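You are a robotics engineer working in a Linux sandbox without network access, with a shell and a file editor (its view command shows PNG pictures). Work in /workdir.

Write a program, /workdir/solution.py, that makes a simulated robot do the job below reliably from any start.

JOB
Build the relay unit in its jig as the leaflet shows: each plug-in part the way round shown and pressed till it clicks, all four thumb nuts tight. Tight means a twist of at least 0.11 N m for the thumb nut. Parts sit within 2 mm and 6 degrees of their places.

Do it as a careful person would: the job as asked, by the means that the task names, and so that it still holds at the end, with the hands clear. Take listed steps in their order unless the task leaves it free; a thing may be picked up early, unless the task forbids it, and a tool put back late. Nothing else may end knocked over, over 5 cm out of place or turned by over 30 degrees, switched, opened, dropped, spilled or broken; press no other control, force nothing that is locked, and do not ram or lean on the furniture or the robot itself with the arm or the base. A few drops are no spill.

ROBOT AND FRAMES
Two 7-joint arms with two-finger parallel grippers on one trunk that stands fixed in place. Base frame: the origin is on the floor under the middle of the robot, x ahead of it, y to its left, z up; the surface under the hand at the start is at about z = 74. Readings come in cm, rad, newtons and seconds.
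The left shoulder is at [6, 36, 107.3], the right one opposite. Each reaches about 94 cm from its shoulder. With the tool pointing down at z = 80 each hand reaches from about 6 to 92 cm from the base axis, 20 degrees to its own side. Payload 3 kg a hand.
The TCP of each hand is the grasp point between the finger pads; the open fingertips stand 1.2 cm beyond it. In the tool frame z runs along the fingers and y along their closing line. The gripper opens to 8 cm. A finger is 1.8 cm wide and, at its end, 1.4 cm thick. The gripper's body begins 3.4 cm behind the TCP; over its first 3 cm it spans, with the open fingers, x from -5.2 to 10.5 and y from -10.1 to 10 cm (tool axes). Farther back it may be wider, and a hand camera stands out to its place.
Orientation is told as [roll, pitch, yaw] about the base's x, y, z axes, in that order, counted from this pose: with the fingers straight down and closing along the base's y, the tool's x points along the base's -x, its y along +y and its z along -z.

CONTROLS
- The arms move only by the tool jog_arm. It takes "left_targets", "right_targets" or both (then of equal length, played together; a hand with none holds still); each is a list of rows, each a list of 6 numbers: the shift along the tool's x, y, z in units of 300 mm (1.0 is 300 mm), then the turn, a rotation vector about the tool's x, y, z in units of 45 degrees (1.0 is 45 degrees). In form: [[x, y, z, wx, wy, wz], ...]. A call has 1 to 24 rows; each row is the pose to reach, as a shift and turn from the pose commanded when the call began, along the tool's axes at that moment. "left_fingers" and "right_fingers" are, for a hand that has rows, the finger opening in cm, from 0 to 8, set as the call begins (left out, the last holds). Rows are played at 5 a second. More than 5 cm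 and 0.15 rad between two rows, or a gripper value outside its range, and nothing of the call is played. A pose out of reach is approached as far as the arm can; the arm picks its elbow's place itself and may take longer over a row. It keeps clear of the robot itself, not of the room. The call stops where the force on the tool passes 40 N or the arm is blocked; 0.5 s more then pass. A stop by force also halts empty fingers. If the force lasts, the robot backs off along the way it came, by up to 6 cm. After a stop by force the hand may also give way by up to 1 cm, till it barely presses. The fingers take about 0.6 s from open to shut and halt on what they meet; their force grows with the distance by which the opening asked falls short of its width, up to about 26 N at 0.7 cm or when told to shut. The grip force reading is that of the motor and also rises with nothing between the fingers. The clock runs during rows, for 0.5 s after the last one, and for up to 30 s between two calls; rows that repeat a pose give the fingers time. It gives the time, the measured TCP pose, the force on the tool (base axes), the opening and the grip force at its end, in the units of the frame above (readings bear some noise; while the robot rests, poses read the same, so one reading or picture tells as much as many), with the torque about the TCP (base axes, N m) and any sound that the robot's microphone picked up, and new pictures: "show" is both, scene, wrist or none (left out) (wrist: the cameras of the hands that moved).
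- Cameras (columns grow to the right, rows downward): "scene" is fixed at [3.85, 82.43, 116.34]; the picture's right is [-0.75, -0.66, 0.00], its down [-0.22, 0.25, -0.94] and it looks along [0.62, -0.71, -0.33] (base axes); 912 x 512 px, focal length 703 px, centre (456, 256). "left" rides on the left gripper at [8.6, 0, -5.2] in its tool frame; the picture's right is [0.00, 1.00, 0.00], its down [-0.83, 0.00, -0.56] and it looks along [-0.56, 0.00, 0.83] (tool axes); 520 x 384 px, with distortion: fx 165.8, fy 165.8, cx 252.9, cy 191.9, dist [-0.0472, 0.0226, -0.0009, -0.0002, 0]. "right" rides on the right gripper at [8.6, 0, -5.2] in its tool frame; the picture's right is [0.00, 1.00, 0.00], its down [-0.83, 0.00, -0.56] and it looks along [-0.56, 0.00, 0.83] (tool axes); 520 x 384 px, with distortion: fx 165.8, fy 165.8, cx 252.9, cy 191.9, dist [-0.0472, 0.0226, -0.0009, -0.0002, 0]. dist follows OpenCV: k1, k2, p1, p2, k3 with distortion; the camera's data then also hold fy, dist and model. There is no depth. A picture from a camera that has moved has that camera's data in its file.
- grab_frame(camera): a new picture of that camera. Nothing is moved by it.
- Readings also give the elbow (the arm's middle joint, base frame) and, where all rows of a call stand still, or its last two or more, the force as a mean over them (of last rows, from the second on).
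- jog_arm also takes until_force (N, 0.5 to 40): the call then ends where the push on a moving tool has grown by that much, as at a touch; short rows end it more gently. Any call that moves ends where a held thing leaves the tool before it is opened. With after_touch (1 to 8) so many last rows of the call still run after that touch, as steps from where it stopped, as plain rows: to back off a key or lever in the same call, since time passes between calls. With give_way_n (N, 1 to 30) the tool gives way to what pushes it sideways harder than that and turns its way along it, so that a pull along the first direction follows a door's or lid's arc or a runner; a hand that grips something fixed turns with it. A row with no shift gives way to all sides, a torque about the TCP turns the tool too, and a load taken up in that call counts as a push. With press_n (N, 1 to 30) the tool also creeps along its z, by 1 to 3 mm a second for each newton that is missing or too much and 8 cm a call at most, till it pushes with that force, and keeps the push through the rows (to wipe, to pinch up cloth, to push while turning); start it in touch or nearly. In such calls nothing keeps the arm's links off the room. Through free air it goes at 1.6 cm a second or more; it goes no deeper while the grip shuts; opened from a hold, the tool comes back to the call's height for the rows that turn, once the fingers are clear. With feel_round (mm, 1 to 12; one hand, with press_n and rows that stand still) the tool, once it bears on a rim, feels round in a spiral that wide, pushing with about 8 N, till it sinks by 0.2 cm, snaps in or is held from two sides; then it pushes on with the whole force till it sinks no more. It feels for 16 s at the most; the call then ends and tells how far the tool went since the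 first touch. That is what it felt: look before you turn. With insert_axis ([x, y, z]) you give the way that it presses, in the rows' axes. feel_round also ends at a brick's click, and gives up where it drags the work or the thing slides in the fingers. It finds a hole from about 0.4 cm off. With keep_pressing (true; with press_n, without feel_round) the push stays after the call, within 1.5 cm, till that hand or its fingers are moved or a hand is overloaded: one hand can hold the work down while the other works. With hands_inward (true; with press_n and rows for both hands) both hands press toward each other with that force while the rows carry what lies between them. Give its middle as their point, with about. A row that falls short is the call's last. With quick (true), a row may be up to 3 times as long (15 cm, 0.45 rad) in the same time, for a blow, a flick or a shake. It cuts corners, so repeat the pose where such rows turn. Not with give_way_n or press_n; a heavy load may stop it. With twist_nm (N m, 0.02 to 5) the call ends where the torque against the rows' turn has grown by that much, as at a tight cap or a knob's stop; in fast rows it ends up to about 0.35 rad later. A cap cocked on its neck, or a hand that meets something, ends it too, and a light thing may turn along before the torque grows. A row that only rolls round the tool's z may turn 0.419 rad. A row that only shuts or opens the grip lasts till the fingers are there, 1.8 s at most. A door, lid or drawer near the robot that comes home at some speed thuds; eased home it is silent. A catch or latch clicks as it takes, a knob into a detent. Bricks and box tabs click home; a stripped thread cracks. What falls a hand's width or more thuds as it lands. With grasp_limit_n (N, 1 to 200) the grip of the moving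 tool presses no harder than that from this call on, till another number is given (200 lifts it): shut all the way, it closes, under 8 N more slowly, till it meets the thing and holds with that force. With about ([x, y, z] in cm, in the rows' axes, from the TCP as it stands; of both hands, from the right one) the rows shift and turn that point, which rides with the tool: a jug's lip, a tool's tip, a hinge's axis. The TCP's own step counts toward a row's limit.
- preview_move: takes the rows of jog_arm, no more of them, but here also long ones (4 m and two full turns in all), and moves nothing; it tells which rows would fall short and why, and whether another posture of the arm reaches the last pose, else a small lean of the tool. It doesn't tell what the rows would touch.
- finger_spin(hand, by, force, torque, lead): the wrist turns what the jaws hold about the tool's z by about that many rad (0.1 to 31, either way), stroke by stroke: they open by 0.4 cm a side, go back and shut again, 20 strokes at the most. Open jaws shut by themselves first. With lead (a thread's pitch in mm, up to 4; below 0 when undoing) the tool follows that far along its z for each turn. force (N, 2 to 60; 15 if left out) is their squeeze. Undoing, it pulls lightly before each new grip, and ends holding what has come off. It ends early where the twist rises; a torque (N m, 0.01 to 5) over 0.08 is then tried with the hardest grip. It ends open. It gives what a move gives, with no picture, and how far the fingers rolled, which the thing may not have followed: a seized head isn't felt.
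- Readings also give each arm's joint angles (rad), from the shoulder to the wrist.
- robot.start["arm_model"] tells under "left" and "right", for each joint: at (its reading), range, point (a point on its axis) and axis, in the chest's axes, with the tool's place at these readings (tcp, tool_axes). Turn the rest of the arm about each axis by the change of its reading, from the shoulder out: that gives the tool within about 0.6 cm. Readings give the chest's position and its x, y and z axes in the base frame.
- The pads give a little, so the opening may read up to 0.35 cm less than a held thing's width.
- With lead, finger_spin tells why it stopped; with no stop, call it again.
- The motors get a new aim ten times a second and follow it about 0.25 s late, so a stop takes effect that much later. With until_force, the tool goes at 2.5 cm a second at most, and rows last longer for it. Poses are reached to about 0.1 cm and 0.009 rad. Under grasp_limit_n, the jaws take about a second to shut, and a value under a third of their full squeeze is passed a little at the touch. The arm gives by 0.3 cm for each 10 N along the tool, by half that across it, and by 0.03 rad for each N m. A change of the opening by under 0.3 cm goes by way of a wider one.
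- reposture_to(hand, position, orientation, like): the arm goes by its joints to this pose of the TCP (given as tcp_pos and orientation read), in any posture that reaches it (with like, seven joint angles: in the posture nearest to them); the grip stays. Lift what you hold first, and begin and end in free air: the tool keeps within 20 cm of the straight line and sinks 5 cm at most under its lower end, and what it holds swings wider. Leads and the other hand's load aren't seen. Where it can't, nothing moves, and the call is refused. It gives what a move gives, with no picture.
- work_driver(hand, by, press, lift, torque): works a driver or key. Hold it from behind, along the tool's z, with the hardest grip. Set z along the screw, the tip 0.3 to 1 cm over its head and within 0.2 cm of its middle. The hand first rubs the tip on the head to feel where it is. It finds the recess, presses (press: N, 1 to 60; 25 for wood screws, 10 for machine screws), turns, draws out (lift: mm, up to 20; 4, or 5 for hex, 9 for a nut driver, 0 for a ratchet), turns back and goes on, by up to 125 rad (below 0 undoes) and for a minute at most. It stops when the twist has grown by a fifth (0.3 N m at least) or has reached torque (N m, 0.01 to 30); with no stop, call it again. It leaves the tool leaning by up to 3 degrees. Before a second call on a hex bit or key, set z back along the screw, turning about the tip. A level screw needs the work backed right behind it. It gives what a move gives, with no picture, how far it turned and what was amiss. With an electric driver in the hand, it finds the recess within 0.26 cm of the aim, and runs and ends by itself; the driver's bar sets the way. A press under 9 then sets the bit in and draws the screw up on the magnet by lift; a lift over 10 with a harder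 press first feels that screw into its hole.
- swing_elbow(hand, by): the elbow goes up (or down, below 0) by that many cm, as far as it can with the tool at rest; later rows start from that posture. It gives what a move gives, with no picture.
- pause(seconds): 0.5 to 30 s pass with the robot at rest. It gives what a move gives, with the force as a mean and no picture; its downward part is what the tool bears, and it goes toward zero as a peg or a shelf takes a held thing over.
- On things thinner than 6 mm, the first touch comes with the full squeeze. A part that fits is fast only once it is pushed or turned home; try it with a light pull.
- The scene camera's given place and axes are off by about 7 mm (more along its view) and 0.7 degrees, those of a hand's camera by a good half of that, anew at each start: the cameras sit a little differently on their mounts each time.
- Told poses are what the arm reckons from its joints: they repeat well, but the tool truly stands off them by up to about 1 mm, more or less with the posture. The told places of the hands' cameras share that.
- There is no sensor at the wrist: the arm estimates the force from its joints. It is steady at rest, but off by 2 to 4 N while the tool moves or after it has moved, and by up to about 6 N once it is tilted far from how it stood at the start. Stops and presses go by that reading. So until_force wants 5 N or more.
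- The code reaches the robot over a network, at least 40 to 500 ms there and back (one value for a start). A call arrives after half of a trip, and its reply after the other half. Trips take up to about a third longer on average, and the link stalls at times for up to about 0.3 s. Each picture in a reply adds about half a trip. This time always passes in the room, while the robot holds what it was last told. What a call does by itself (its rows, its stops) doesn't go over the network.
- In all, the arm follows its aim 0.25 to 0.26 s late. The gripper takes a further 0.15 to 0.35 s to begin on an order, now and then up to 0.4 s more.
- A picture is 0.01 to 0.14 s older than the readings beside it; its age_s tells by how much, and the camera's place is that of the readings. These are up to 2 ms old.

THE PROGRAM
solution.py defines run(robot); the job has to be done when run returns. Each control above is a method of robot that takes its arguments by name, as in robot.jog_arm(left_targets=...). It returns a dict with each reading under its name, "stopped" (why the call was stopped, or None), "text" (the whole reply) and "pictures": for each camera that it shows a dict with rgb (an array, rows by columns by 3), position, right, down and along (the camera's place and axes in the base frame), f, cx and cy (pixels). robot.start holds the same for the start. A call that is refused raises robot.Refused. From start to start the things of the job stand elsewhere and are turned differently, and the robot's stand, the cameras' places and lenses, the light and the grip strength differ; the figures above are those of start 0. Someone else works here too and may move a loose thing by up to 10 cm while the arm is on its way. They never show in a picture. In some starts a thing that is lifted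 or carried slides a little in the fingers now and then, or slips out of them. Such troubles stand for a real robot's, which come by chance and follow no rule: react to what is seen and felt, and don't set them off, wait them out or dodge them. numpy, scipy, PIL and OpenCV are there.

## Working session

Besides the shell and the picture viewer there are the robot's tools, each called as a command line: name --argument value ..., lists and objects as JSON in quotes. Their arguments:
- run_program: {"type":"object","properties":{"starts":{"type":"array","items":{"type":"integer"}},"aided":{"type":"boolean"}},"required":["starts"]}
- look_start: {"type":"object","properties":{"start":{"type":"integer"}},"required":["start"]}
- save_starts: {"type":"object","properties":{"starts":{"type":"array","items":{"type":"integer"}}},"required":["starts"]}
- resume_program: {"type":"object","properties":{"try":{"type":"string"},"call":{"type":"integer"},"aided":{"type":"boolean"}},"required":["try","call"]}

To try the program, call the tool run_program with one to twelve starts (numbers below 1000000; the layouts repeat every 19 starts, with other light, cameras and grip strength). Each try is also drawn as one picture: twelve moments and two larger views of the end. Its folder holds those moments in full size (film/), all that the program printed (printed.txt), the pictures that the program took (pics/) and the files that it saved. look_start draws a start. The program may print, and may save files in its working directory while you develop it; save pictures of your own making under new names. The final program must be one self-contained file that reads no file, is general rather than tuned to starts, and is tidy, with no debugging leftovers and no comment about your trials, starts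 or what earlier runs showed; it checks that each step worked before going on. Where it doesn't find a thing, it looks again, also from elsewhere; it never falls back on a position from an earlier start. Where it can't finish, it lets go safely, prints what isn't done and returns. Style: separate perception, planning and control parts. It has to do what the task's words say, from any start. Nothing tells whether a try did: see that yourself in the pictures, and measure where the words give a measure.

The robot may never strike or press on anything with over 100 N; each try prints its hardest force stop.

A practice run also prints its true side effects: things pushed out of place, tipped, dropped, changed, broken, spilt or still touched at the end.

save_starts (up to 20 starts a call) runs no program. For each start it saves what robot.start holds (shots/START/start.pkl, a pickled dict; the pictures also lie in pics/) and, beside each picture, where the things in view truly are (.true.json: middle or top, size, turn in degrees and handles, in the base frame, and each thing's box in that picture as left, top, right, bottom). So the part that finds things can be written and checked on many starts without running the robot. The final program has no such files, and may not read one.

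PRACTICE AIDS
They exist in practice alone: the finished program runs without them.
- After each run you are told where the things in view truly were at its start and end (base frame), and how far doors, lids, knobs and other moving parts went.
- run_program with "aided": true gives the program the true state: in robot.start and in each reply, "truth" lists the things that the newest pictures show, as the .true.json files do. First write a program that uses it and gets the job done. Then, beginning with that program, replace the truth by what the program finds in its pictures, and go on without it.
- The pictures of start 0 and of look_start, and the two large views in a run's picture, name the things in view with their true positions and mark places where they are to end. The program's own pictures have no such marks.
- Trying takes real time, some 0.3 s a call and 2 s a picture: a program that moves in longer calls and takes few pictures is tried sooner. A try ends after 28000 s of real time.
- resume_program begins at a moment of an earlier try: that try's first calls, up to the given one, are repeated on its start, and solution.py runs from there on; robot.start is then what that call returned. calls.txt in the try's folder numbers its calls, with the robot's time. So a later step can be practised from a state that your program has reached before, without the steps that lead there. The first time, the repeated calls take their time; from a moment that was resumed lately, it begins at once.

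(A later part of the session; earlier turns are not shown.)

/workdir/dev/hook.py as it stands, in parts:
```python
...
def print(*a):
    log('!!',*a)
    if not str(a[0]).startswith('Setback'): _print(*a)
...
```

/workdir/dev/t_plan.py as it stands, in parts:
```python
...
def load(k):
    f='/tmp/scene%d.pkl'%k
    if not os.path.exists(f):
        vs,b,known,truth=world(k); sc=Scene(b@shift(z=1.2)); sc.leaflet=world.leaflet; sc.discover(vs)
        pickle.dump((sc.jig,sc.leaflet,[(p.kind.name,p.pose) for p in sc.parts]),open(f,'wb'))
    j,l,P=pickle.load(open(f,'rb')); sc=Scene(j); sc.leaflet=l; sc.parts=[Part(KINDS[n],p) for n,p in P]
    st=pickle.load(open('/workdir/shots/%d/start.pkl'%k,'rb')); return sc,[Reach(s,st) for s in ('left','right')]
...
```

View /tmp/a.png

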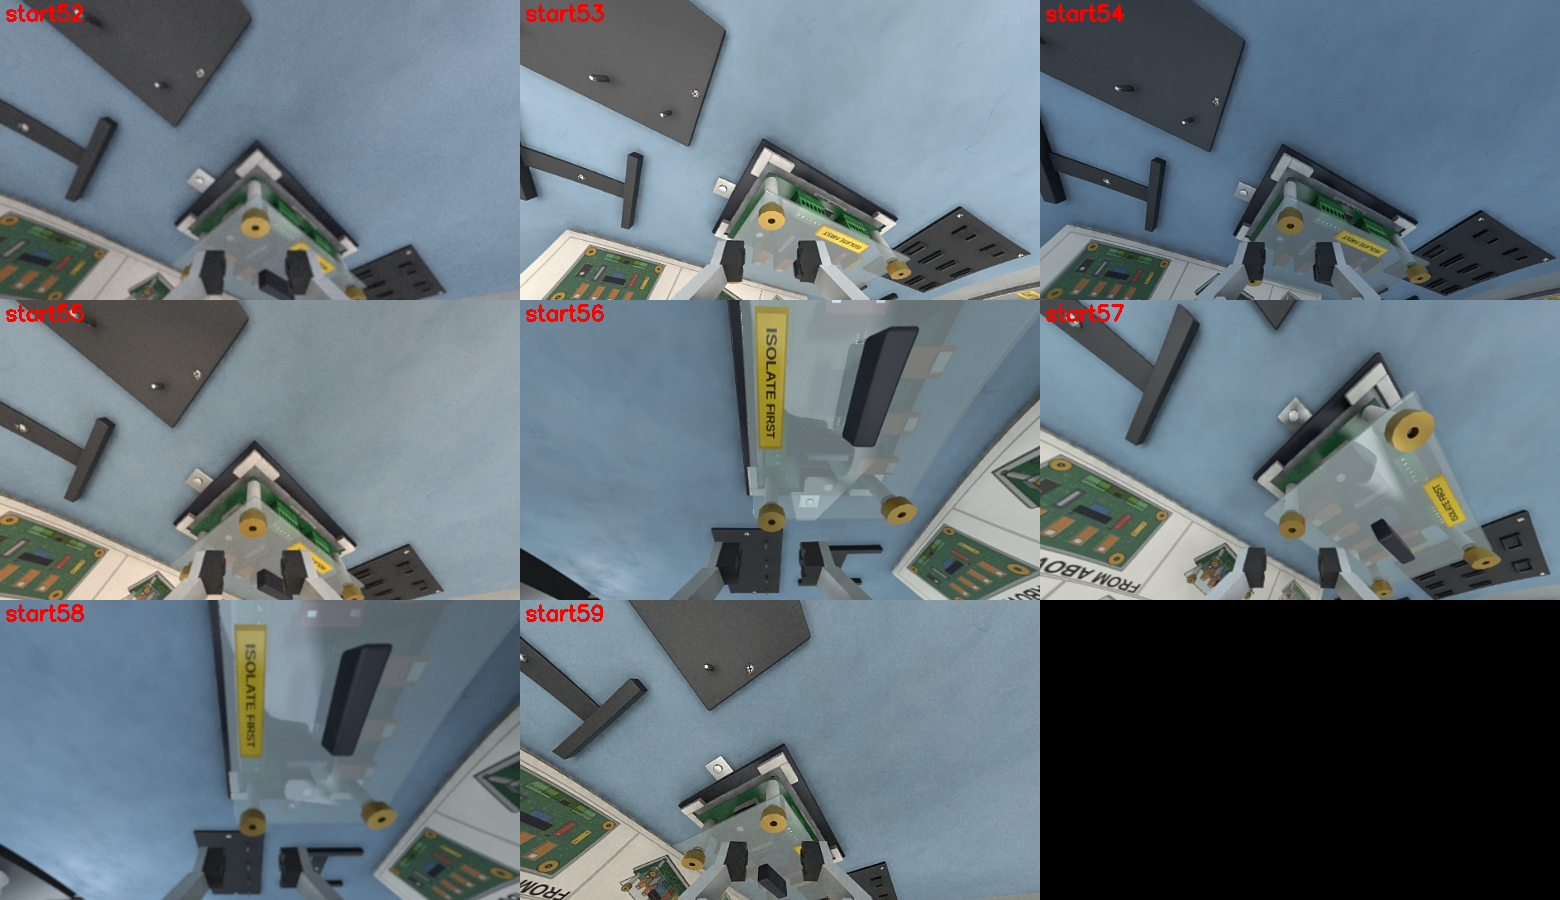

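```bash
cd /workdir && python3 - <<'EOF'
import glob,cv2,json,numpy as np
d='runs/029_start56'
first=[int(l.split()[0]) for l in open(d+'/calls.txt') if 'finger_spin' in l]
print(first)
ps=sorted(glob.glob(d+'/pics/*.png'),key=lambda s:int(s.split('/')[-1].split('_')[0]))
ids=[int(p.split('/')[-1].split('_')[0]) for p in ps]
tiles=[]
for p,i in zip(ps,ids):
    j=json.load(open(p[:-3]+'json'))
    pos=np.array(j['position']); v=np.array([69.9,1.1,78.2])-pos
    if i>first[0]-75 and np.linalg.norm(v)<24:
        z=v@j['along']; u=252.9+165.8*(v@j['right'])/z; w=191.9+165.8*(v@j['down'])/z
        if z>0 and 50<u<470 and 50<w<280:
            a=cv2.imread(p)[int(w)-50:int(w)+50,int(u)-50:int(u)+50]
            a=cv2.resize(a,None,fx=2.4,fy=2.4,interpolation=cv2.INTER_CUBIC); cv2.putText(a,str(i),(5,20),0,.6,(0,0,255),2); tiles.append(a)
tiles=tiles[:15]
while len(tiles)%5: tiles.append(tiles[0]*0)
cv2.imwrite('/tmp/a.png',np.vstack([np.hstack(tiles[i:i+5]) for i in range(0,len(tiles),5)]))
EOF
```

```text
[492, 493, 494, 524, 525, 526, 552, 553, 554, 587, 588, 589]
```

View /tmp/a.png

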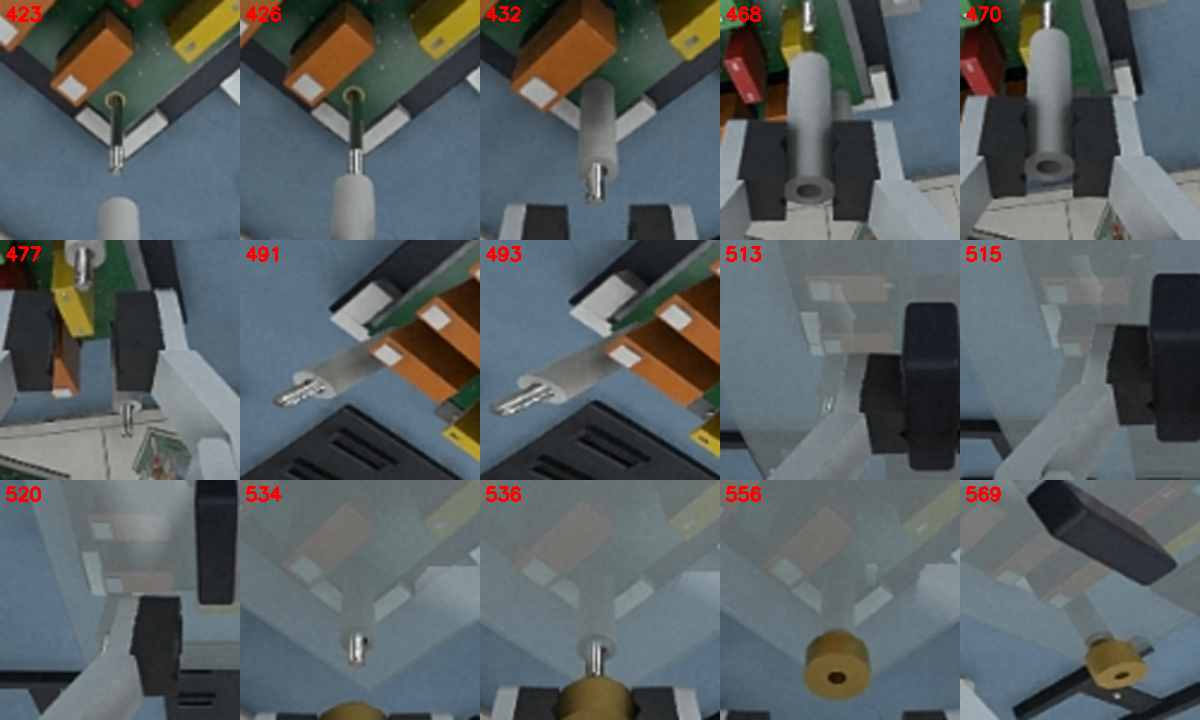

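```bash
cd /workdir && tail -45 runs/027_start38/solution.py | cut -c1-200; cat runs/027_start38/printed.txt | cut -c1-260 | head -30; sed -n 620,682p runs/029_start53/calls.txt | tr '\n' ';'
```

```text
import numpy as np
def run(robot):
    f=open('log.txt','w')
    def log(*a): print(*a,file=f,flush=True)
    def roll(a,n,**k): return robot.jog_arm(right_targets=[[0,0,0,0,0,a*(i+1)/n/(np.pi/4)] for i in range(n)],**k)
    def fing(w): return roll(0,1,right_fingers=w,grasp_limit_n=200)
    yaw=lambda r:-r['right_orientation'][2]; mz=lambda r:r['right_moment'][2]
    r=robot.finger_spin(hand='right',by=18,force=15,torque=.16,lead=.8); log(r['stopped'],r.get('fingers rolled'),r['right_tcp_pos'])
    log([(t['name'],t['yaw']) for t in robot.grab_frame(camera='right')['truth'] if 'nut' in t['name']])
    for a,n in ((.12,12),(.6,6)):
        out=[]
        for t in (.02,.03,.05,.08):
            a0=fing(3.0); r=roll(a,n,twist_nm=t); d=yaw(r)-yaw(a0); out.append((t,round(d,3),bool(r['stopped']))); roll(-d,6)
        log('free',a,out)
    for t in (.05,.08,.11,.14,.17,.2,.2,.25,.25,.3,.3,.4,.4,.5,.6):
        a0=fing(0); r=roll(.24,24,twist_nm=t); d=yaw(r)-yaw(a0); p=robot.pause(seconds=1); o=fing(3.0)
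        log(t,'turned %.3f'%d,bool(r['stopped']),'Mz',mz(a0),mz(r),mz(p),mz(o),'grip',a0['right_finger_force'],r.get('heard'),[(q['yaw']) for q in o['truth'] if 'nut' in q['name']]); roll(-d,3)
620 1327.3 s jog_arm;621 1327.7 s grab_frame;622 1329.7 s jog_arm;623 1331.8 s jog_arm;624 1395.2 s finger_spin;625 1455.2 s finger_spin;626 1489.5 s finger_spin;627 1491.8 s jog_arm;628 1493.3 s jog_arm;629 1499.3 s jog_arm;630 1501.3 s jog_arm;631 1503.0 s jog_arm;632 1504.4 s jog_arm;633 1510.0 s jog_arm;634 1511.5 s jog_arm;635 1513.1 s jog_arm;636 1526.5 s finger_spin;637 1528.2 s jog_arm;638 1529.6 s jog_arm;639 1535.2 s jog_arm;640 1537.0 s jog_arm;641 1538.7 s jog_arm;642 1540.1 s jog_arm;643 1546.2 s jog_arm;644 1547.6 s jog_arm;645 1549.2 s jog_arm;646 1562.1 s finger_spin;647 1564.0 s jog_arm;648 1565.4 s jog_arm;649 1572.7 s jog_arm;650 1574.4 s jog_arm;651 1576.0 s jog_arm;652 1577.5 s jog_arm;653 1584.5 s jog_arm;654 1585.9 s jog_arm;655 1587.6 s jog_arm;656 1589.0 s jog_arm;657 1590.9 s jog_arm;658 1597.5 s preview_move;659 1601.9 s jog_arm;660 1602.2 s grab_frame;661 1602.8 s preview_move;662 1605.0 s jog_arm;663 1605.4 s grab_frame;664 1611.7 s preview_move;665 1617.1 s jog_arm;666 1617.4 s grab_frame;667 1618.0 s preview_move;668 1620.2 s jog_arm;669 1620.5 s grab_frame;670 1622.6 s jog_arm;671 1624.5 s jog_arm;672 1637.1 s finger_spin;673 1638.7 s jog_arm;674 1640.0 s jog_arm;675 1646.8 s jog_arm;676 1648.6 s jog_arm;677 1650.2 s jog_arm;678 1651.5 s jog_arm;679 1653.4 s jog_arm;680 1653.8 s grab_frame;681 1657.4 s preview_move;682 1660.5 s jog_arm;
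```

```bash
cd /workdir && cut -c1-220 runs/027_start38/log.txt; echo; cut -c1-200 runs/025_start39/log.txt | head -40
```

```text
the twist at the wrist rose to the torque asked for 4.224 [65.71, -3.89, 82.02]
[]
free 0.12 [(0.02, 0.108, True), (0.03, 0.117, False), (0.05, 0.119, False), (0.08, 0.106, True)]
free 0.6 [(0.02, 0.014, True), (0.03, 0.136, True), (0.05, 0.5, True), (0.08, 0.6, True)]
0.05 turned 0.002 True Mz 0.06 0.0 -0.06 -0.03 grip 36.1 None []
0.08 turned 0.004 True Mz 0.08 0.03 0.03 0.03 grip 36.0 None []
0.11 turned 0.004 True Mz 0.07 0.08 0.08 0.11 grip 36.3 None []
0.14 turned 0.003 True Mz 0.15 0.18 0.2 0.26 grip 35.7 None []
0.17 turned 0.032 True Mz 0.24 0.16 0.14 0.13 grip 36.1 None []
0.2 turned 0.023 True Mz 0.03 0.11 0.13 0.14 grip 36.1 None []
0.2 turned 0.026 True Mz 0.06 0.12 0.07 0.07 grip 36.1 None []
0.25 turned 0.049 True Mz -0.02 0.04 -0.03 0.0 grip 35.8 None []
0.25 turned 0.108 True Mz -0.01 0.07 0.09 0.06 grip 36.4 None []
0.3 turned 0.124 True Mz -0.08 0.08 0.16 0.1 grip 36.4 None []
0.3 turned 0.132 True Mz 0.01 0.16 0.16 0.14 grip 36.1 None []
0.4 turned 0.225 False Mz -0.09 0.23 0.05 -0.05 grip 36.2 None []
0.4 turned 0.237 False Mz -0.06 0.1 0.1 0.03 grip 36.1 None []
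0.5 turned 0.232 False Mz 0.0 0.34 0.14 0.08 grip 35.8 None []
0.6 turned 0.228 False Mz -0.01 0.24 0.2 0.11 grip 35.8 None []

   #252 t607 jog_ar l 24  [38.53, 56.34, 101.98] F [-0.2, -0.2, 1.1] Mz 0.01 w 1.05 0.0   
   #253 t609 jog_ar l 3  [38.04, 57.97, 102.14] F [-0.5, -0.4, 1.3] Mz -0.06 w 1.05 0.0   
   #255 t615 jog_ar r 20 {'right_fingers': 8.0} [61.07, -11.5, 86.07] F [2.2, -1.2, 0.0] Mz -0.13 w 8.01 0.1   
   #258 t620 jog_ar r 15 {'right_fingers': 8.0} [63.8, -9.09, 85.18] F [0.7, -0.3, 0.4] Mz -0.15 w 8.01 0.1   
   #261 t626 jog_ar r 17 {'right_fingers': 8.0} [59.92, -10.02, 86.24] F [1.5, -1.6, 0.5] Mz -0.02 w 8.01 0.1   
  SEATED True relay [0, 1, 2] s0.85 [ 0.11  0.1  -0.04  0.43  0.5   0.1 ]
  SEATED True relay [0, 1, 2] s0.73 [-0.04  0.1  -0.06  0.35  3.32  0.31]
  SEATED True relay [0, 1, 2] s0.81 [ 0.11  0.07 -0.04 -0.09 -0.31  0.19]
  SEATED True relay [0, 1, 2] s0.73 [ 0.06  0.08 -0.06 -0.38  0.71 -0.17]
  SEATED True yellow fuse [0, 1, 2] s0.80 [ 0.16  0.08 -0.02 -0.45 -0.33  0.66]
  SEATED True red fuse [0, 1, 2] s0.75 [ 0.09  0.08 -0.05 -0.56  0.48  0.43]
  SEATED False logic card [0, 1, 2] s0.68 [ 0.1   0.07 -0.23 -0.43 -0.53 -0.75]
  SEATED True power converter [0, 1, 2] s0.88 [ 0.05  0.1   0.   -0.14 -1.09 -0.23]
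   #263 t629 jog_ar r 1 {'right_fingers': 0.0} [59.92, -10.02, 86.23] F [2.0, -1.3, 0.6] Mz -0.01 w 0.0 20.1   
   #265 t635 jog_ar r 21  [63.34, -6.57, 84.2] F [2.7, -1.0, 0.9] Mz -0.08 w 0.0 20.0   
   #266 t637 jog_ar r 4  [63.36, -6.52, 81.47] F [0.8, -0.6, 2.0] Mz -0.01 w 0.0 20.4   
   #267 t640 jog_ar r 10 {'until_force': 9} [63.38, -6.55, 80.68] F [0.7, -1.0, 0.7] Mz -0.03 w 0.0 20.1 stopped in row 10 (right hand): the force on the tool changed by as much as was asked; the comm
   #268 t642 jog_ar r 4  [63.38, -6.48, 84.2] F [1.9, 2.1, 0.9] Mz -0.05 w 0.0 20.1   
   #269 t643 jog_ar r 1 {'right_fingers': 0.0} [63.37, -6.48, 84.19] F [2.0, 1.1, 1.4] Mz -0.08 w 0.0 20.4   
   #271 t646 jog_ar r 7  [63.31, -9.48, 84.11] F [1.3, 0.3, -0.4] Mz -0.02 w 0.0 20.5   
   #272 t648 jog_ar r 4  [63.32, -9.56, 81.43] F [-0.1, 0.7, 1.5] Mz -0.02 w 0.0 20.3   
   #273 t651 jog_ar r 10 {'until_force': 9} [63.41, -9.47, 80.67] F [0.7, 0.8, 0.9] Mz -0.06 w 0.0 20.5 stopped in row 10 (right hand): the force on the tool changed by as much as was asked; the comma
   #274 t652 jog_ar r 4  [63.34, -9.6, 84.12] F [0.5, -1.0, 1.0] Mz -0.16 w 0.0 20.8   
   #275 t654 jog_ar r 1 {'right_fingers': 0.0} [63.34, -9.59, 84.11] F [0.5, -1.3, 0.4] Mz -0.15 w 0.0 20.7   
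   #277 t657 jog_ar r 7  [63.44, -12.48, 84.2] F [1.4, -1.1, 1.6] Mz -0.03 w 0.0 20.1   
   #278 t658 jog_ar r 4  [63.37, -12.5, 81.5] F [-1.1, 1.4, 0.5] Mz -0.02 w 0.0 20.2   
   #279 t662 jog_ar r 10 {'until_force': 9} [63.33, -12.5, 80.69] F [1.8, 1.2, 0.6] Mz -0.04 w 0.0 20.4 stopped in row 10 (right hand): the force on the tool changed by as much as was asked; the comma
   #280 t663 jog_ar r 4  [63.37, -12.6, 84.18] F [3.1, -1.0, 0.4] Mz -0.01 w 0.0 20.6   
   #281 t664 jog_ar r 1 {'right_fingers': 0.0} [63.37, -12.58, 84.18] F [3.0, -1.2, -0.2] Mz -0.04 w 0.0 20.7   
   #283 t667 jog_ar r 7  [63.4, -15.5, 84.16] F [2.0, 0.4, 3.1] Mz -0.02 w 0.0 20.6   
   #284 t669 jog_ar r 4  [63.39, -15.48, 81.49] F [2.6, 0.3, 0.5] Mz 0.04 w 0.0 20.4   
   #285 t672 jog_ar r 10 {'until_force': 9} [63.39, -15.49, 80.68] F [2.9, 0.6, 1.5] Mz 0.02 w 0.0 20.8 stopped in row 10 (right hand): the force on the tool changed by as much as was asked; the comma
   #286 t674 jog_ar r 4  [63.33, -15.48, 84.13] F [0.7, -1.1, 2.3] Mz 0.02 w 0.0 20.0   
   #287 t675 jog_ar r 1 {'right_fingers': 0.0} [63.34, -15.49, 84.13] F [1.2, -1.3, 2.0] Mz 0.0 w 0.0 20.6   
   #289 t679 jog_ar r 9  [59.53, -4.62, 83.91] F [2.5, 0.4, 0.9] Mz 0.02 w 0.0 20.1   
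   #290 t680 jog_ar r 4  [59.44, -4.63, 81.16] F [2.4, 0.4, -0.7] Mz -0.1 w 0.0 20.0   
   #291 t683 jog_ar r 10 {'until_force': 9} [59.43, -4.59, 80.36] F [0.0, -2.0, -0.4] Mz -0.02 w 0.0 20.1 stopped in row 8 (right hand): the force on the tool changed by as much as was asked; the comm
   #292 t685 jog_ar r 4  [59.45, -4.64, 83.83] F [2.4, -1.2, 0.1] Mz -0.11 w 0.0 19.9   
   #293 t686 jog_ar r 1 {'right_fingers': 0.0} [59.45, -4.63, 83.83] F [2.6, -1.2, 0.6] Mz -0.1 w 0.0 20.6   
   #295 t689 jog_ar r 7  [59.5, -7.37, 83.94] F [0.9, 1.1, 1.2] Mz -0.03 w 0.0 20.1   
```

```bash
cd /workdir && for s in 44 37; do grep -E "finger . 0" runs/028_start$s/log.txt | head -4 | cut -c1-200; grep finger_spin runs/028_start$s/calls.txt | head -4; done; for d in runs/0[12]*; do [ -f $d/log.txt ] && echo -n "$(basename $d):$(grep -oE "_fingers': 0.0\}.* w [0-9.]+ [0-9.]+" $d/log.txt | head -3| tail -1 | awk '{print $NF}') "; done; echo; cat dev/mk.py | head -30
```

```text
   #487 t902 finger r 0 {'by': 18, 'force': 22, 'torque': 0.16, 'lead': 0.8} [65.0, 6.04, 82.34] F [0.8, -0.7, -0.3] Mz 0.13 w 3.1 0.0   17.977
   #488 t962 finger r 0 {'by': 18, 'force': 22, 'torque': 0.16, 'lead': 0.8} [65.0, 6.09, 82.03] F [1.2, 0.8, -1.4] Mz 0.32 w 3.0 0.0   15.708
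   #489 t997 finger r 0 {'by': 18, 'force': 22, 'torque': 0.16, 'lead': 0.8} [64.95, 5.99, 81.95] F [-0.1, 0.7, -0.1] Mz 0.22 w 2.91 0.0 the twist at the wrist rose to the torque asked for  4.154
   #499 t1033 finger r 0 {'by': 18, 'force': 22, 'torque': 0.16, 'lead': 0.8} [64.89, 6.02, 81.9] F [-1.9, -0.5, -2.0] Mz 0.25 w 3.12 0.1 the twist at the wrist rose to the torque asked for  0.297
487 902.1 s finger_spin
488 962.3 s finger_spin
489 996.8 s finger_spin
499 1033.1 s finger_spin
   #546 t1028 finger r 0 {'by': 18, 'force': 22, 'torque': 0.16, 'lead': 0.8} [69.88, 1.13, 82.23] F [-0.7, -1.9, 0.8] Mz 0.03 w 3.01 0.0   17.977
   #547 t1098 finger r 0 {'by': 18, 'force': 22, 'torque': 0.16, 'lead': 0.8} [69.92, 1.12, 81.95] F [-2.3, 0.2, -1.4] Mz 0.07 w 2.91 0.0   17.994
   #548 t1122 finger r 0 {'by': 18, 'force': 22, 'torque': 0.16, 'lead': 0.8} [69.85, 1.11, 81.88] F [-0.2, 1.4, 0.3] Mz 0.02 w 2.91 0.0 the twist at the wrist rose to the torque asked for  2.077
   #558 t1158 finger r 0 {'by': 18, 'force': 22, 'torque': 0.16, 'lead': 0.8} [69.79, 1.12, 81.82] F [0.5, 0.6, 0.9] Mz 0.05 w 3.1 0.1 the twist at the wrist rose to the torque asked for  0.384
546 1027.9 s finger_spin
547 1097.7 s finger_spin
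548 1121.9 s finger_spin
558 1157.7 s finger_spin
010_start0: 010_start14: 010_start2: 011_start1: 011_start11: 011_start12: 011_start13: 011_start15: 011_start17: 011_start3: 011_start4: 011_start5: 011_start6: 011_start8: 011_start9: 013_start14:30.6 013_start17:44.1 013_start2:25.6 014_start0:25.8 014_start17:43.9 014_start2:24.6 014_start4:23.4 015_start1:37.9 015_start11:29.8 015_start13:30.1 015_start15:32.3 015_start3:29.8 015_start5:35.9 015_start8:35.2 015_start9:37.0 016_start10:37.0 016_start12:25.7 016_start14:31.3 016_start16:22.0 016_start18:29.4 016_start2:17.3 016_start6:26.2 016_start7:20.7 018_start16:15.5 018_start19:31.6 018_start20:24.3 018_start22:36.0 018_start23:27.1 018_start24:41.0 018_start27:24.2 018_start28:24.5 019_start21:33.7 019_start25:25.2 019_start26:24.4 019_start29:19.3 019_start30:35.2 019_start31:44.5 019_start32:22.5 019_start33:26.5 020_start31:44.5 020_start34:34.5 020_start38:36.1 020_start39:26.0 020_start42:27.1 020_start46:35.6 020_start47:34.4 020_start51:41.3 021_start31: 022_start39:25.6 023_start39:26.3 024_start39:25.6 025_start39:20.7 026_start31:45.6 027_start38: 028_start34:35.6 028_start35:32.9 028_start36:37.1 028_start37:25.8 028_start40:34.2 028_start41:41.0 028_start43:32.0 028_start44:42.3 
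"""usage: mk.py [until=KIND] [state=runs/X:call] [extra=file]"""
import sys,glob,base64
c=dict(a.split('=') for a in sys.argv[1:])
if 'state' in c:
    r,n=c['state'].split(':'); c['call']=int(n); c['state']=base64.b64encode(open('/workdir/runs/%s/v/state%s.pkl'%(r,n),'rb').read()).decode()
s=''.join(open(f).read() for f in sorted(glob.glob('/workdir/src/*.py')))+'\nCONFIG=%r\n'%c+open('/workdir/dev/hook.py').read()+(open(c['extra']).read() if 'extra' in c else '')
compile(s,'solution.py','exec'); open('/workdir/solution.py','w').write(s)
```

```bash
cd /workdir && cat > dev/x_nut0.py <<'EOF'
import numpy as np
class Rig:
    def __init__(s,robot):
        s.robot=robot; s.f=open('log.txt','w'); s.at=np.array(robot.start['right_tcp_pos'][:2]); s.r=robot.start
        for k in range(14):
            if s.nut(True) is not None: break
            robot.jog_arm(left_targets=[[0,0,0,0,0,-3/45]])
    def log(s,*a): print(*a,file=s.f,flush=True)
    def nut(s,v=False):
        tr=s.robot.grab_frame(camera='left')['truth']
        if v: s.log(len(tr),[t['name'][-5:] for t in tr],list(tr[0].keys()))
        for t in tr:
            p=[t[k] for k in ('middle','centre','center','pos','position') if k in t]
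            if 'nut' in t['name'] and np.linalg.norm(np.array(p[0][:2])-s.at)<1.5: return t['yaw'],p[0][2]
    def roll(s,a,n,**k):
        s.r=s.robot.jog_arm(right_targets=[[0,0,0,0,0,a*(i+1)/n/(np.pi/4)] for i in range(n)],**k); return s.r
    def fing(s,w): return s.roll(0,1,right_fingers=w)
    def twist(s,t,a=.25,n=24):
        yaw=lambda r:-r['right_orientation'][2]; mz=lambda r:r['right_moment'][2]
        n0=s.nut(); a0=s.fing(0); n1=s.nut(); r=s.roll(a,n,twist_nm=t); d=(yaw(r)-yaw(a0)+np.pi)%(2*np.pi)-np.pi; n2=s.nut(); o=s.fing(3.0); b=s.roll(-d,4)
        s.log(t,'hand %.1f deg'%np.degrees(d),bool(r['stopped']),'Mz',mz(a0),mz(r),mz(o),mz(b),'grip',a0['right_finger_force'],a0['right_gripper_width'],r['right_gripper_width'],[l for l in r['text'].splitlines() if 'heard' in l],n0,n1,n2)
        return bool(r['stopped'])
    def spin(s,by,force,torque):
        r=s.robot.finger_spin(hand='right',by=by,force=force,torque=torque,lead=.8); s.log('spin',by,force,torque,r['stopped'],r.get('fingers rolled'),r['right_tcp_pos'],s.nut()); return r
EOF
cat dev/x_nut0.py - > solution.py <<'EOF'
def run(robot):
    s=Rig(robot)
    s.spin(2.6,22,.16)
    for k in range(12): s.twist(.11)
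    for t in (.14,.14,.17,.17,.2,.2,.22,.22,.25,.25,.3,.3,.4,.4,.5,.5): s.twist(t)
EOF
```

```text
(no output)
```

resume_program --try "028_start44" --call 488 --aided true

```text
start 44: the program ran to its end; ended at 1253 s after 226 calls; force stops 0; side effects: none; picture: runs/030_start44/film.png
truly, at the start (base frame, cm): main board middle [79.7, 28.2, 76.4], turned 168.0 degrees; long spacer middle [54.8, -25.6, 76.5], turned -161.0 degrees; long spacer middle [73.8, -41.6, 76.0], turned 128.0 degrees; long spacer middle [73.0, 1.1, 76.0], turned 48.0 degrees; long spacer middle [50.6, -23.2, 76.5], turned -127.0 degrees; guard cover middle [67.1, -26.8, 76.0], turned -96.0 degrees; plug-in relay middle [45.5, 7.7, 75.5], turned -114.0 degrees; plug-in relay middle [72.8, 7.7, 75.5], turned -152.0 degrees; plug-in relay middle [55.9, 36.7, 74.6], turned 71.0 degrees; plug-in relay middle [64.8, 41.0, 75.5], turned 172.0 degrees; red fuse middle [40.5, 31.7, 75.3], turned 103.0 degrees; yellow fuse middle [30.5, 11.7, 75.3], turned 29.0 degrees; logic card middle [55.8, 22.6, 76.2], turned -90.0 degrees; power converter middle [33.3, 5.0, 75.3], turned 15.0 degrees; terminal plug middle [59.9, 19.6, 75.7], turned 14.0 degrees; terminal plug middle [39.3, -11.9, 75.2], turned -30.0 degrees
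truly, at the end (base frame, cm): main board middle [60.3, -1.0, 77.5], turned -90.0 degrees; long spacer middle [64.8, 6.1, 78.2], turned -139.0 degrees; long spacer middle [55.7, -8.8, 78.2], turned 19.0 degrees; long spacer middle [55.6, 6.8, 78.2], turned -113.0 degrees; guard cover middle [60.2, -1.0, 81.2], turned -90.0 degrees; plug-in relay middle [63.4, -5.5, 78.0], turned -90.0 degrees; plug-in relay middle [63.4, 3.5, 78.0], turned -90.0 degrees; plug-in relay middle [63.4, -2.5, 78.0], turned -90.0 degrees; plug-in relay middle [63.4, 0.5, 78.0], turned -90.0 degrees; red fuse middle [59.5, 2.7, 77.8], turned 90.0 degrees; yellow fuse middle [59.5, 5.4, 77.8], turned 89.0 degrees; logic card middle [59.5, -4.6, 78.2], turned -90.0 degrees; power converter middle [59.5, -7.5, 77.8], turned -90.0 degrees; terminal plug middle [55.9, -4.2, 77.7], turned -91.0 degrees; terminal plug middle [55.9, 2.2, 77.7], turned -89.0 degrees; thumb nut middle [37.9, 5.0, 74.6], turned -67.0 degrees
```

```bash
cd /workdir && cp backup/solution_final1.py solution.py; cut -c1-220 $(ls -d runs/* | tail -1)/log.txt
```

```text
16 ['board', 'pacer', 'pacer', 'pacer', 'pacer', 'cover', 'relay', 'relay', 'relay', 'relay', ' fuse', ' fuse', ' card', 'erter', ' plug', ' plug'] ['name', 'centre', 'size', 'yaw', 'tilt', 'foot_top_z']
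16 ['board', 'pacer', 'pacer', 'pacer', 'pacer', 'cover', 'relay', 'relay', 'relay', 'relay', ' fuse', ' fuse', ' card', 'erter', ' plug', ' plug'] ['name', 'centre', 'size', 'yaw', 'tilt', 'foot_top_z']
16 ['board', 'pacer', 'pacer', 'pacer', 'pacer', 'cover', 'relay', 'relay', 'relay', 'relay', ' fuse', ' fuse', ' card', 'erter', ' plug', ' plug'] ['name', 'centre', 'size', 'yaw', 'tilt', 'foot_top_z']
16 ['board', 'pacer', 'pacer', 'pacer', 'pacer', 'cover', 'relay', 'relay', 'relay', 'relay', ' fuse', ' fuse', ' card', 'erter', ' plug', ' plug'] ['name', 'centre', 'size', 'yaw', 'tilt', 'foot_top_z']
16 ['board', 'pacer', 'pacer', 'pacer', 'pacer', 'cover', 'relay', 'relay', 'relay', 'relay', ' fuse', ' fuse', ' card', 'erter', ' plug', ' plug'] ['name', 'centre', 'size', 'yaw', 'tilt', 'foot_top_z']
16 ['board', 'pacer', 'pacer', 'pacer', 'pacer', 'cover', 'relay', 'relay', 'relay', 'relay', ' fuse', ' fuse', ' card', 'erter', ' plug', ' plug'] ['name', 'centre', 'size', 'yaw', 'tilt', 'foot_top_z']
16 ['board', 'pacer', 'pacer', 'pacer', 'pacer', 'cover', 'relay', 'relay', 'relay', 'relay', ' fuse', ' fuse', ' card', 'erter', ' plug', ' plug'] ['name', 'centre', 'size', 'yaw', 'tilt', 'foot_top_z']
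16 ['board', 'pacer', 'pacer', 'pacer', 'pacer', 'cover', 'relay', 'relay', 'relay', 'relay', ' fuse', ' fuse', ' card', 'erter', ' plug', ' plug'] ['name', 'centre', 'size', 'yaw', 'tilt', 'foot_top_z']
16 ['board', 'pacer', 'pacer', 'pacer', 'pacer', 'cover', 'relay', 'relay', 'relay', 'relay', ' fuse', ' fuse', ' card', 'erter', ' plug', ' plug'] ['name', 'centre', 'size', 'yaw', 'tilt', 'foot_top_z']
16 ['board', 'pacer', 'pacer', 'pacer', 'pacer', 'cover', 'relay', 'relay', 'relay', 'relay', ' fuse', ' fuse', ' card', 'erter', ' plug', ' plug'] ['name', 'centre', 'size', 'yaw', 'tilt', 'foot_top_z']
16 ['board', 'pacer', 'pacer', 'pacer', 'pacer', 'cover', 'relay', 'relay', 'relay', 'relay', ' fuse', ' fuse', ' card', 'erter', ' plug', ' plug'] ['name', 'centre', 'size', 'yaw', 'tilt', 'foot_top_z']
16 ['board', 'pacer', 'pacer', 'pacer', 'pacer', 'cover', 'relay', 'relay', 'relay', 'relay', ' fuse', ' fuse', ' card', 'erter', ' plug', ' plug'] ['name', 'centre', 'size', 'yaw', 'tilt', 'foot_top_z']
16 ['board', 'pacer', 'pacer', 'pacer', 'pacer', 'cover', 'relay', 'relay', 'relay', 'relay', ' fuse', ' fuse', ' card', 'erter', ' plug', ' plug'] ['name', 'centre', 'size', 'yaw', 'tilt', 'foot_top_z']
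16 ['board', 'pacer', 'pacer', 'pacer', 'pacer', 'cover', 'relay', 'relay', 'relay', 'relay', ' fuse', ' fuse', ' card', 'erter', ' plug', ' plug'] ['name', 'centre', 'size', 'yaw', 'tilt', 'foot_top_z']
spin 2.6 22 0.16 None 2.601 [64.98, 6.11, 82.05] None
0.11 hand 14.2 deg False Mz 0.28 0.17 0.16 0.11 grip 42.5 1.79 1.79 [] None None None
0.11 hand 1.2 deg True Mz 0.04 0.16 0.19 0.1 grip 42.4 1.88 1.88 [] None None None
0.11 hand 0.5 deg True Mz 0.02 0.22 0.27 0.29 grip 42.0 1.88 1.88 [] None None None
0.11 hand 14.5 deg False Mz 0.33 0.12 0.22 0.27 grip 41.7 1.88 1.88 [] None None None
0.11 hand 14.2 deg False Mz 0.25 0.15 0.21 0.29 grip 41.7 1.88 1.88 [] None None None
0.11 hand 7.2 deg True Mz 0.22 0.33 0.28 0.09 grip 42.1 1.79 1.79 [] None None None
0.11 hand 2.2 deg True Mz 0.06 0.2 0.18 0.12 grip 42.3 1.82 1.79 [] None None None
0.11 hand 1.5 deg True Mz 0.04 0.25 0.26 0.23 grip 41.5 1.79 1.79 [] None None None
0.11 hand 1.7 deg True Mz 0.22 0.24 0.27 0.33 grip 42.4 1.79 1.79 [] None None None
0.11 hand 14.1 deg False Mz 0.24 0.15 0.15 0.04 grip 41.6 1.79 1.79 [] None None None
0.11 hand 1.5 deg True Mz -0.03 0.18 0.25 0.12 grip 41.2 1.88 1.88 [] None None None
0.11 hand 0.8 deg True Mz 0.07 0.18 0.21 0.22 grip 41.8 1.88 1.88 [] None None None
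0.14 hand 0.7 deg True Mz 0.28 0.11 0.15 0.07 grip 42.5 1.9 1.9 [] None None None
0.14 hand 1.9 deg True Mz 0.09 0.28 0.22 0.2 grip 42.5 1.9 1.9 [] None None None
0.17 hand 3.0 deg True Mz 0.12 0.31 0.33 0.36 grip 42.2 1.9 1.9 [] None None None
0.17 hand 10.5 deg True Mz 0.36 0.41 0.38 0.11 grip 42.1 1.9 1.9 [] None None None
0.2 hand 10.3 deg True Mz 0.26 0.29 0.28 0.25 grip 42.5 1.86 1.86 [] None None None
0.2 hand 13.6 deg False Mz 0.32 0.42 0.26 0.16 grip 42.2 1.79 1.79 [] None None None
0.22 hand 10.6 deg True Mz 0.16 0.26 0.29 0.34 grip 42.2 1.86 1.79 [] None None None
0.22 hand 13.8 deg False Mz 0.2 0.29 0.08 0.39 grip 41.7 1.86 1.79 [] None None None
0.25 hand 13.5 deg False Mz 0.25 0.34 0.18 0.27 grip 41.8 1.86 1.79 [] None None None
0.25 hand 13.9 deg False Mz 0.24 0.24 0.16 0.08 grip 41.3 1.88 1.79 [] None None None
0.3 hand 12.2 deg True Mz 0.07 0.26 0.33 0.14 grip 42.2 1.88 1.79 [] None None None
0.3 hand 13.9 deg False Mz 0.26 0.4 0.2 0.09 grip 42.3 1.88 1.79 [] None None None
0.4 hand 13.7 deg False Mz 0.11 0.4 0.23 0.18 grip 41.9 1.88 1.79 [] None None None
0.4 hand 13.6 deg False Mz 0.04 0.29 0.18 0.26 grip 41.5 1.88 1.79 [] None None None
0.5 hand 13.9 deg False Mz 0.25 0.37 0.26 0.1 grip 41.7 1.88 1.79 [] None None None
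0.5 hand 13.8 deg False Mz 0.05 0.45 0.2 0.2 grip 42.5 1.88 1.79 [] None None None
```

```bash
cd /workdir && sed -i 's|-3/45|3/45|; s|if v: s.log(len(tr),\[t\[.name.\]\[-5:\] for t in tr\],list(tr\[0\].keys()))|if v: s.log(len(tr))|' dev/x_nut0.py && grep -n "if v" dev/x_nut0.py && cat dev/x_nut0.py - > solution.py <<'EOF'
def run(robot):
    s=Rig(robot)
    s.log(s.nut())
    s.spin(18,22,.16)
    for t in (.22,.14): s.twist(t)
    s.spin(18,22,.16)
    for t in (.22,.14,5,5,5,5,5,5): s.twist(t)
EOF
```

```text
11:        if v: s.log(len(tr))
```

resume_program --try "028_start44" --call 488 --aided true

```text
start 44: the program ran to its end; ended at 1109 s after 103 calls; force stops 0; side effects: none; picture: runs/031_start44/film.png
truly, at the start (base frame, cm): main board middle [79.7, 28.2, 76.4], turned 168.0 degrees; long spacer middle [54.8, -25.6, 76.5], turned -161.0 degrees; long spacer middle [73.8, -41.6, 76.0], turned 128.0 degrees; long spacer middle [73.0, 1.1, 76.0], turned 48.0 degrees; long spacer middle [50.6, -23.2, 76.5], turned -127.0 degrees; guard cover middle [67.1, -26.8, 76.0], turned -96.0 degrees; plug-in relay middle [45.5, 7.7, 75.5], turned -114.0 degrees; plug-in relay middle [72.8, 7.7, 75.5], turned -152.0 degrees; plug-in relay middle [55.9, 36.7, 74.6], turned 71.0 degrees; plug-in relay middle [64.8, 41.0, 75.5], turned 172.0 degrees; red fuse middle [40.5, 31.7, 75.3], turned 103.0 degrees; yellow fuse middle [30.5, 11.7, 75.3], turned 29.0 degrees; logic card middle [55.8, 22.6, 76.2], turned -90.0 degrees; power converter middle [33.3, 5.0, 75.3], turned 15.0 degrees; terminal plug middle [59.9, 19.6, 75.7], turned 14.0 degrees; terminal plug middle [39.3, -11.9, 75.2], turned -30.0 degrees
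truly, at the end (base frame, cm): main board middle [60.3, -0.9, 77.5], turned -90.0 degrees; long spacer middle [64.9, 6.2, 78.2], turned -139.0 degrees; long spacer middle [55.7, -8.7, 78.2], turned 19.0 degrees; long spacer middle [55.7, 6.8, 78.2], turned -114.0 degrees; guard cover middle [60.3, -0.9, 81.2], turned -90.0 degrees; plug-in relay middle [63.4, -5.4, 78.0], turned -90.0 degrees; plug-in relay middle [63.5, 3.6, 78.0], turned -90.0 degrees; plug-in relay middle [63.4, -2.4, 78.0], turned -90.0 degrees; plug-in relay middle [63.5, 0.6, 78.0], turned -90.0 degrees; red fuse middle [59.6, 2.8, 77.8], turned 90.0 degrees; yellow fuse middle [59.6, 5.5, 77.8], turned 89.0 degrees; logic card middle [59.5, -4.5, 78.2], turned -90.0 degrees; terminal plug middle [55.9, -4.1, 77.7], turned -91.0 degrees; terminal plug middle [56.0, 2.3, 77.7], turned -90.0 degrees; thumb nut middle [37.9, 5.0, 74.6], turned -67.0 degrees; thumb nut middle [64.9, 6.1, 81.1], turned 33.0 degrees
```

```bash
cd /workdir && cp backup/solution_final1.py solution.py; cut -c1-220 $(ls -d runs/* | tail -1)/log.txt
```

```text
16
16
16
16
16
16
16
16
16
16
16
16
16
16
None
spin 18 22 0.16 the twist at the wrist rose to the torque asked for 4.171 [64.95, 5.97, 82.0] None
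0.22 hand 0.3 deg True Mz 0.16 0.26 0.24 0.02 grip 42.3 1.79 1.79 [] None None None
0.14 hand 0.7 deg True Mz 0.11 0.06 0.1 0.25 grip 41.7 1.79 1.79 [] None None None
spin 18 22 0.16 the twist at the wrist rose to the torque asked for 0.035 [64.94, 5.98, 81.99] None
0.22 hand 0.7 deg True Mz 0.07 0.09 0.22 0.13 grip 42.0 1.79 1.79 [] None None None
0.14 hand 0.4 deg True Mz 0.12 -0.01 0.12 0.24 grip 41.9 1.79 1.79 [] None None None
5 hand 13.6 deg False Mz 0.13 0.37 0.13 0.12 grip 41.6 1.79 1.79 [] None None None
5 hand 13.7 deg False Mz 0.2 0.51 0.25 0.26 grip 42.1 1.86 1.79 [] None None None
5 hand 13.6 deg False Mz 0.16 0.33 0.09 0.28 grip 41.8 1.86 1.79 [] None None None
5 hand 13.8 deg False Mz 0.12 0.24 0.13 0.2 grip 42.1 1.86 1.79 [] None None None
5 hand 13.9 deg False Mz 0.19 0.41 0.18 0.22 grip 42.0 1.86 1.79 [] None None None
5 hand 13.6 deg False Mz 0.24 0.28 0.12 0.21 grip 42.0 1.86 1.79 [] None None None
```

```bash
cd /workdir && python3 - <<'EOF'
s=open('dev/x_nut0.py').read()
a=s.index("        for k in range(14):"); b=s.index("    def log")
s=s[:a]+"""        robot.jog_arm(left_targets=[[0,0,0,0,0,k/10] for k in range(1,13)])
        for c in ('left','scene','right'): s.log(c,[t['name'][-4:] for t in robot.grab_frame(camera=c)['truth']])
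        if s.nut() is None:
            for a in (.6,-.6,1.2,-1.2):
                s.roll(a,10); robot.grab_frame(camera='scene'); robot.grab_frame(camera='right'); s.roll(-a,10)
                if s.nut(): break
"""+s[b:]
s=s.replace("tr=s.robot.grab_frame(camera='left')['truth']","tr=s.robot.pause(seconds=.5)['truth']")
open('dev/x_nut0.py','w').write(s)
EOF
cat dev/x_nut0.py - > solution.py <<'EOF'
def run(robot):
    s=Rig(robot)
    s.log(s.nut())
    if s.nut() is None: return
    s.spin(18,22,.16)
    for t in (.22,.14): s.twist(t)
    s.spin(18,22,.16)
    for t in (5,5,5,5,5,5): s.twist(t)
EOF
```

```text
(no output)
```

resume_program --try "028_start44" --call 488 --aided true

```text
start 44: the program ran to its end; ended at 997 s after 27 calls; force stops 0; side effects: none; picture: runs/032_start44/film.png
truly, at the start (base frame, cm): main board middle [79.7, 28.2, 76.4], turned 168.0 degrees; long spacer middle [54.8, -25.6, 76.5], turned -161.0 degrees; long spacer middle [73.8, -41.6, 76.0], turned 128.0 degrees; long spacer middle [73.0, 1.1, 76.0], turned 48.0 degrees; long spacer middle [50.6, -23.2, 76.5], turned -127.0 degrees; guard cover middle [67.1, -26.8, 76.0], turned -96.0 degrees; plug-in relay middle [45.5, 7.7, 75.5], turned -114.0 degrees; plug-in relay middle [72.8, 7.7, 75.5], turned -152.0 degrees; plug-in relay middle [55.9, 36.7, 74.6], turned 71.0 degrees; plug-in relay middle [64.8, 41.0, 75.5], turned 172.0 degrees; red fuse middle [40.5, 31.7, 75.3], turned 103.0 degrees; yellow fuse middle [30.5, 11.7, 75.3], turned 29.0 degrees; logic card middle [55.8, 22.6, 76.2], turned -90.0 degrees; power converter middle [33.3, 5.0, 75.3], turned 15.0 degrees; terminal plug middle [59.9, 19.6, 75.7], turned 14.0 degrees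; terminal plug middle [39.3, -11.9, 75.2], turned -30.0 degrees
truly, at the end (base frame, cm): main board middle [60.4, -0.9, 77.5], turned -90.0 degrees; long spacer middle [64.9, -8.0, 78.2], turned -110.0 degrees; long spacer middle [64.9, 6.2, 78.2], turned -139.0 degrees; long spacer middle [55.8, -8.8, 78.2], turned 19.0 degrees; long spacer middle [55.7, 6.8, 78.2], turned -113.0 degrees; guard cover middle [60.3, -1.0, 81.2], turned -90.0 degrees; plug-in relay middle [63.5, -5.4, 78.0], turned -90.0 degrees; plug-in relay middle [63.5, 3.6, 78.0], turned -90.0 degrees; plug-in relay middle [63.5, -2.4, 78.0], turned -90.0 degrees; plug-in relay middle [63.5, 0.6, 78.0], turned -90.0 degrees; red fuse middle [59.6, 2.8, 77.8], turned 90.0 degrees; yellow fuse middle [59.6, 5.5, 77.8], turned 89.0 degrees; logic card middle [59.6, -4.5, 78.2], turned -90.0 degrees; power converter middle [59.6, -7.4, 77.8], turned -90.0 degrees; terminal plug middle [56.0, -4.1, 77.7], turned -91.0 degrees; terminal plug middle [56.0, 2.3, 77.7], turned -89.0 degrees
```

```bash
cd /workdir && cp backup/solution_final1.py solution.py; cut -c1-220 $(ls -d runs/* | tail -1)/log.txt
```

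```text
left ['oard', 'acer', 'acer', 'acer', 'acer', 'over', 'elay', 'elay', 'elay', 'elay', 'fuse', 'fuse', 'card', 'rter', 'plug', 'plug']
scene ['oard', 'acer', 'acer', 'acer', 'acer', 'over', 'elay', 'elay', 'elay', 'elay', 'fuse', 'fuse', 'card', 'rter', 'plug', 'plug']
right ['oard', 'acer', 'acer', 'acer', 'acer', 'over', 'elay', 'elay', 'elay', 'elay', 'fuse', 'fuse', 'card', 'rter', 'plug', 'plug']
None
```

```bash
cd /workdir && cat > dev/x_nut1.py <<'EOF'
import numpy as np
def run(robot):
    robot.jog_arm(left_targets=[[0,0,0,0,0,k*3/45] for k in range(1,15)])
    r=robot.finger_spin(hand='right',by=18,force=22,torque=TQ,lead=.8); print(TQ,r['stopped'],r.get('fingers rolled'),r['right_tcp_pos'])
EOF
(echo "TQ=0.16"; cat dev/x_nut1.py) > solution.py
```

```text
(no output)
```

resume_program --try "028_start44" --call 488

```text
start 44: the program ran to its end; ended at 1000 s after 2 calls; force stops 0; side effects: none; picture: runs/033_start44/film.png
truly, at the start (base frame, cm): main board middle [79.7, 28.2, 76.4], turned 168.0 degrees; long spacer middle [54.8, -25.6, 76.5], turned -161.0 degrees; long spacer middle [73.8, -41.6, 76.0], turned 128.0 degrees; long spacer middle [73.0, 1.1, 76.0], turned 48.0 degrees; long spacer middle [50.6, -23.2, 76.5], turned -127.0 degrees; guard cover middle [67.1, -26.8, 76.0], turned -96.0 degrees; plug-in relay middle [45.5, 7.7, 75.5], turned -114.0 degrees; plug-in relay middle [72.8, 7.7, 75.5], turned -152.0 degrees; plug-in relay middle [55.9, 36.7, 74.6], turned 71.0 degrees; plug-in relay middle [64.8, 41.0, 75.5], turned 172.0 degrees; red fuse middle [40.5, 31.7, 75.3], turned 103.0 degrees; yellow fuse middle [30.5, 11.7, 75.3], turned 29.0 degrees; logic card middle [55.8, 22.6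, 76.2], turned -90.0 degrees; power converter middle [33.3, 5.0, 75.3], turned 15.0 degrees; terminal plug middle [59.9, 19.6, 75.7], turned 14.0 degrees; terminal plug middle [39.3, -11.9, 75.2], turned -30.0 degrees
truly, at the end (base frame, cm): main board middle [60.4, -0.9, 77.5], turned -90.0 degrees; long spacer middle [64.9, 6.2, 78.2], turned -139.0 degrees; long spacer middle [55.8, -8.8, 78.2], turned 19.0 degrees; long spacer middle [55.7, 6.8, 78.2], turned -113.0 degrees; guard cover middle [60.3, -1.0, 81.2], turned -90.0 degrees; plug-in relay middle [63.5, -5.4, 78.0], turned -90.0 degrees; plug-in relay middle [63.4, 3.6, 78.0], turned -90.0 degrees; plug-in relay middle [63.5, -2.4, 78.0], turned -90.0 degrees; plug-in relay middle [63.4, 0.6, 78.0], turned -90.0 degrees; red fuse middle [59.5, 2.8, 77.8], turned 90.0 degrees; yellow fuse middle [59.5, 5.5, 77.8], turned 89.0 degrees; logic card middle [59.6, -4.5, 78.2], turned -90.0 degrees; power converter middle [59.6, -7.4, 77.8], turned -90.0 degrees; terminal plug middle [56.0, -4.1, 77.7], turned -91.0 degrees; terminal plug middle [55.9, 2.3, 77.7], turned -89.0 degrees; thumb nut middle [37.9, 5.0, 74.6], turned -67.0 degrees
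0.16 the twist at the wrist rose to the torque asked for 4.171 [64.97, 6.08, 82.04]
```

```bash
cd /workdir && (echo "TQ=0.06"; cat dev/x_nut1.py) > solution.py
```

```text
(no output)
```

resume_program --try "028_start44" --call 488

```text
start 44: the program ran to its end; ended at 1001 s after 2 calls; force stops 0; side effects: none; picture: runs/034_start44/film.png
truly, at the start (base frame, cm): main board middle [79.7, 28.2, 76.4], turned 168.0 degrees; long spacer middle [54.8, -25.6, 76.5], turned -161.0 degrees; long spacer middle [73.8, -41.6, 76.0], turned 128.0 degrees; long spacer middle [73.0, 1.1, 76.0], turned 48.0 degrees; long spacer middle [50.6, -23.2, 76.5], turned -127.0 degrees; guard cover middle [67.1, -26.8, 76.0], turned -96.0 degrees; plug-in relay middle [45.5, 7.7, 75.5], turned -114.0 degrees; plug-in relay middle [72.8, 7.7, 75.5], turned -152.0 degrees; plug-in relay middle [55.9, 36.7, 74.6], turned 71.0 degrees; plug-in relay middle [64.8, 41.0, 75.5], turned 172.0 degrees; red fuse middle [40.5, 31.7, 75.3], turned 103.0 degrees; yellow fuse middle [30.5, 11.7, 75.3], turned 29.0 degrees; logic card middle [55.8, 22.6, 76.2], turned -90.0 degrees; power converter middle [33.3, 5.0, 75.3], turned 15.0 degrees; terminal plug middle [59.9, 19.6, 75.7], turned 14.0 degrees; terminal plug middle [39.3, -11.9, 75.2], turned -30.0 degrees
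truly, at the end (base frame, cm): main board middle [60.4, -0.9, 77.5], turned -90.0 degrees; long spacer middle [64.9, -8.0, 78.2], turned -110.0 degrees; long spacer middle [64.9, 6.2, 78.2], turned -139.0 degrees; long spacer middle [55.8, -8.8, 78.2], turned 19.0 degrees; long spacer middle [55.7, 6.8, 78.2], turned -113.0 degrees; guard cover middle [60.3, -1.0, 81.2], turned -90.0 degrees; plug-in relay middle [63.5, -5.4, 78.0], turned -90.0 degrees; plug-in relay middle [63.5, 3.6, 78.0], turned -90.0 degrees; plug-in relay middle [63.5, -2.4, 78.0], turned -90.0 degrees; plug-in relay middle [63.5, 0.6, 78.0], turned -90.0 degrees; red fuse middle [59.6, 2.8, 77.8], turned 90.0 degrees; yellow fuse middle [59.6, 5.5, 77.8], turned 89.0 degrees; logic card middle [59.6, -4.5, 78.2], turned -90.0 degrees; power converter middle [59.6, -7.4, 77.8], turned -90.0 degrees; terminal plug middle [56.0, -4.1, 77.7], turned -91.0 degrees; terminal plug middle [56.0, 2.3, 77.7], turned -89.0 degrees
0.06 the twist at the wrist rose to the torque asked for 3.718 [64.95, 6.01, 82.03]
```

```bash
cd /workdir && cp backup/solution_final1.py solution.py
```

```text
(no output)
```

```bash
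cd /workdir && cat > dev/x_nut2.py <<'EOF'
import numpy as np
def run(robot):
    f=open('log.txt','w')
    for by,t in ((1.4,.01),(1.4,.02),(3,.03),(3,.05),(3,.08),(3,.11),(3,.11),(3,.16),(3,.16),(3,.2),(3,.2),(3,.25),(3,.3),(3,.4),(3,.6),(3,.16),(3,.16)):
        r=robot.finger_spin(hand='right',by=by,force=22,torque=t,lead=.8)
        print(by,t,r['stopped'],r.get('fingers rolled'),r['time_s'],r['right_orientation'][2],r['right_moment'][2],[l for l in r['text'].splitlines() if 'heard' in l],file=f,flush=True)
EOF
cp dev/x_nut2.py solution.py
```

```text
(no output)
```

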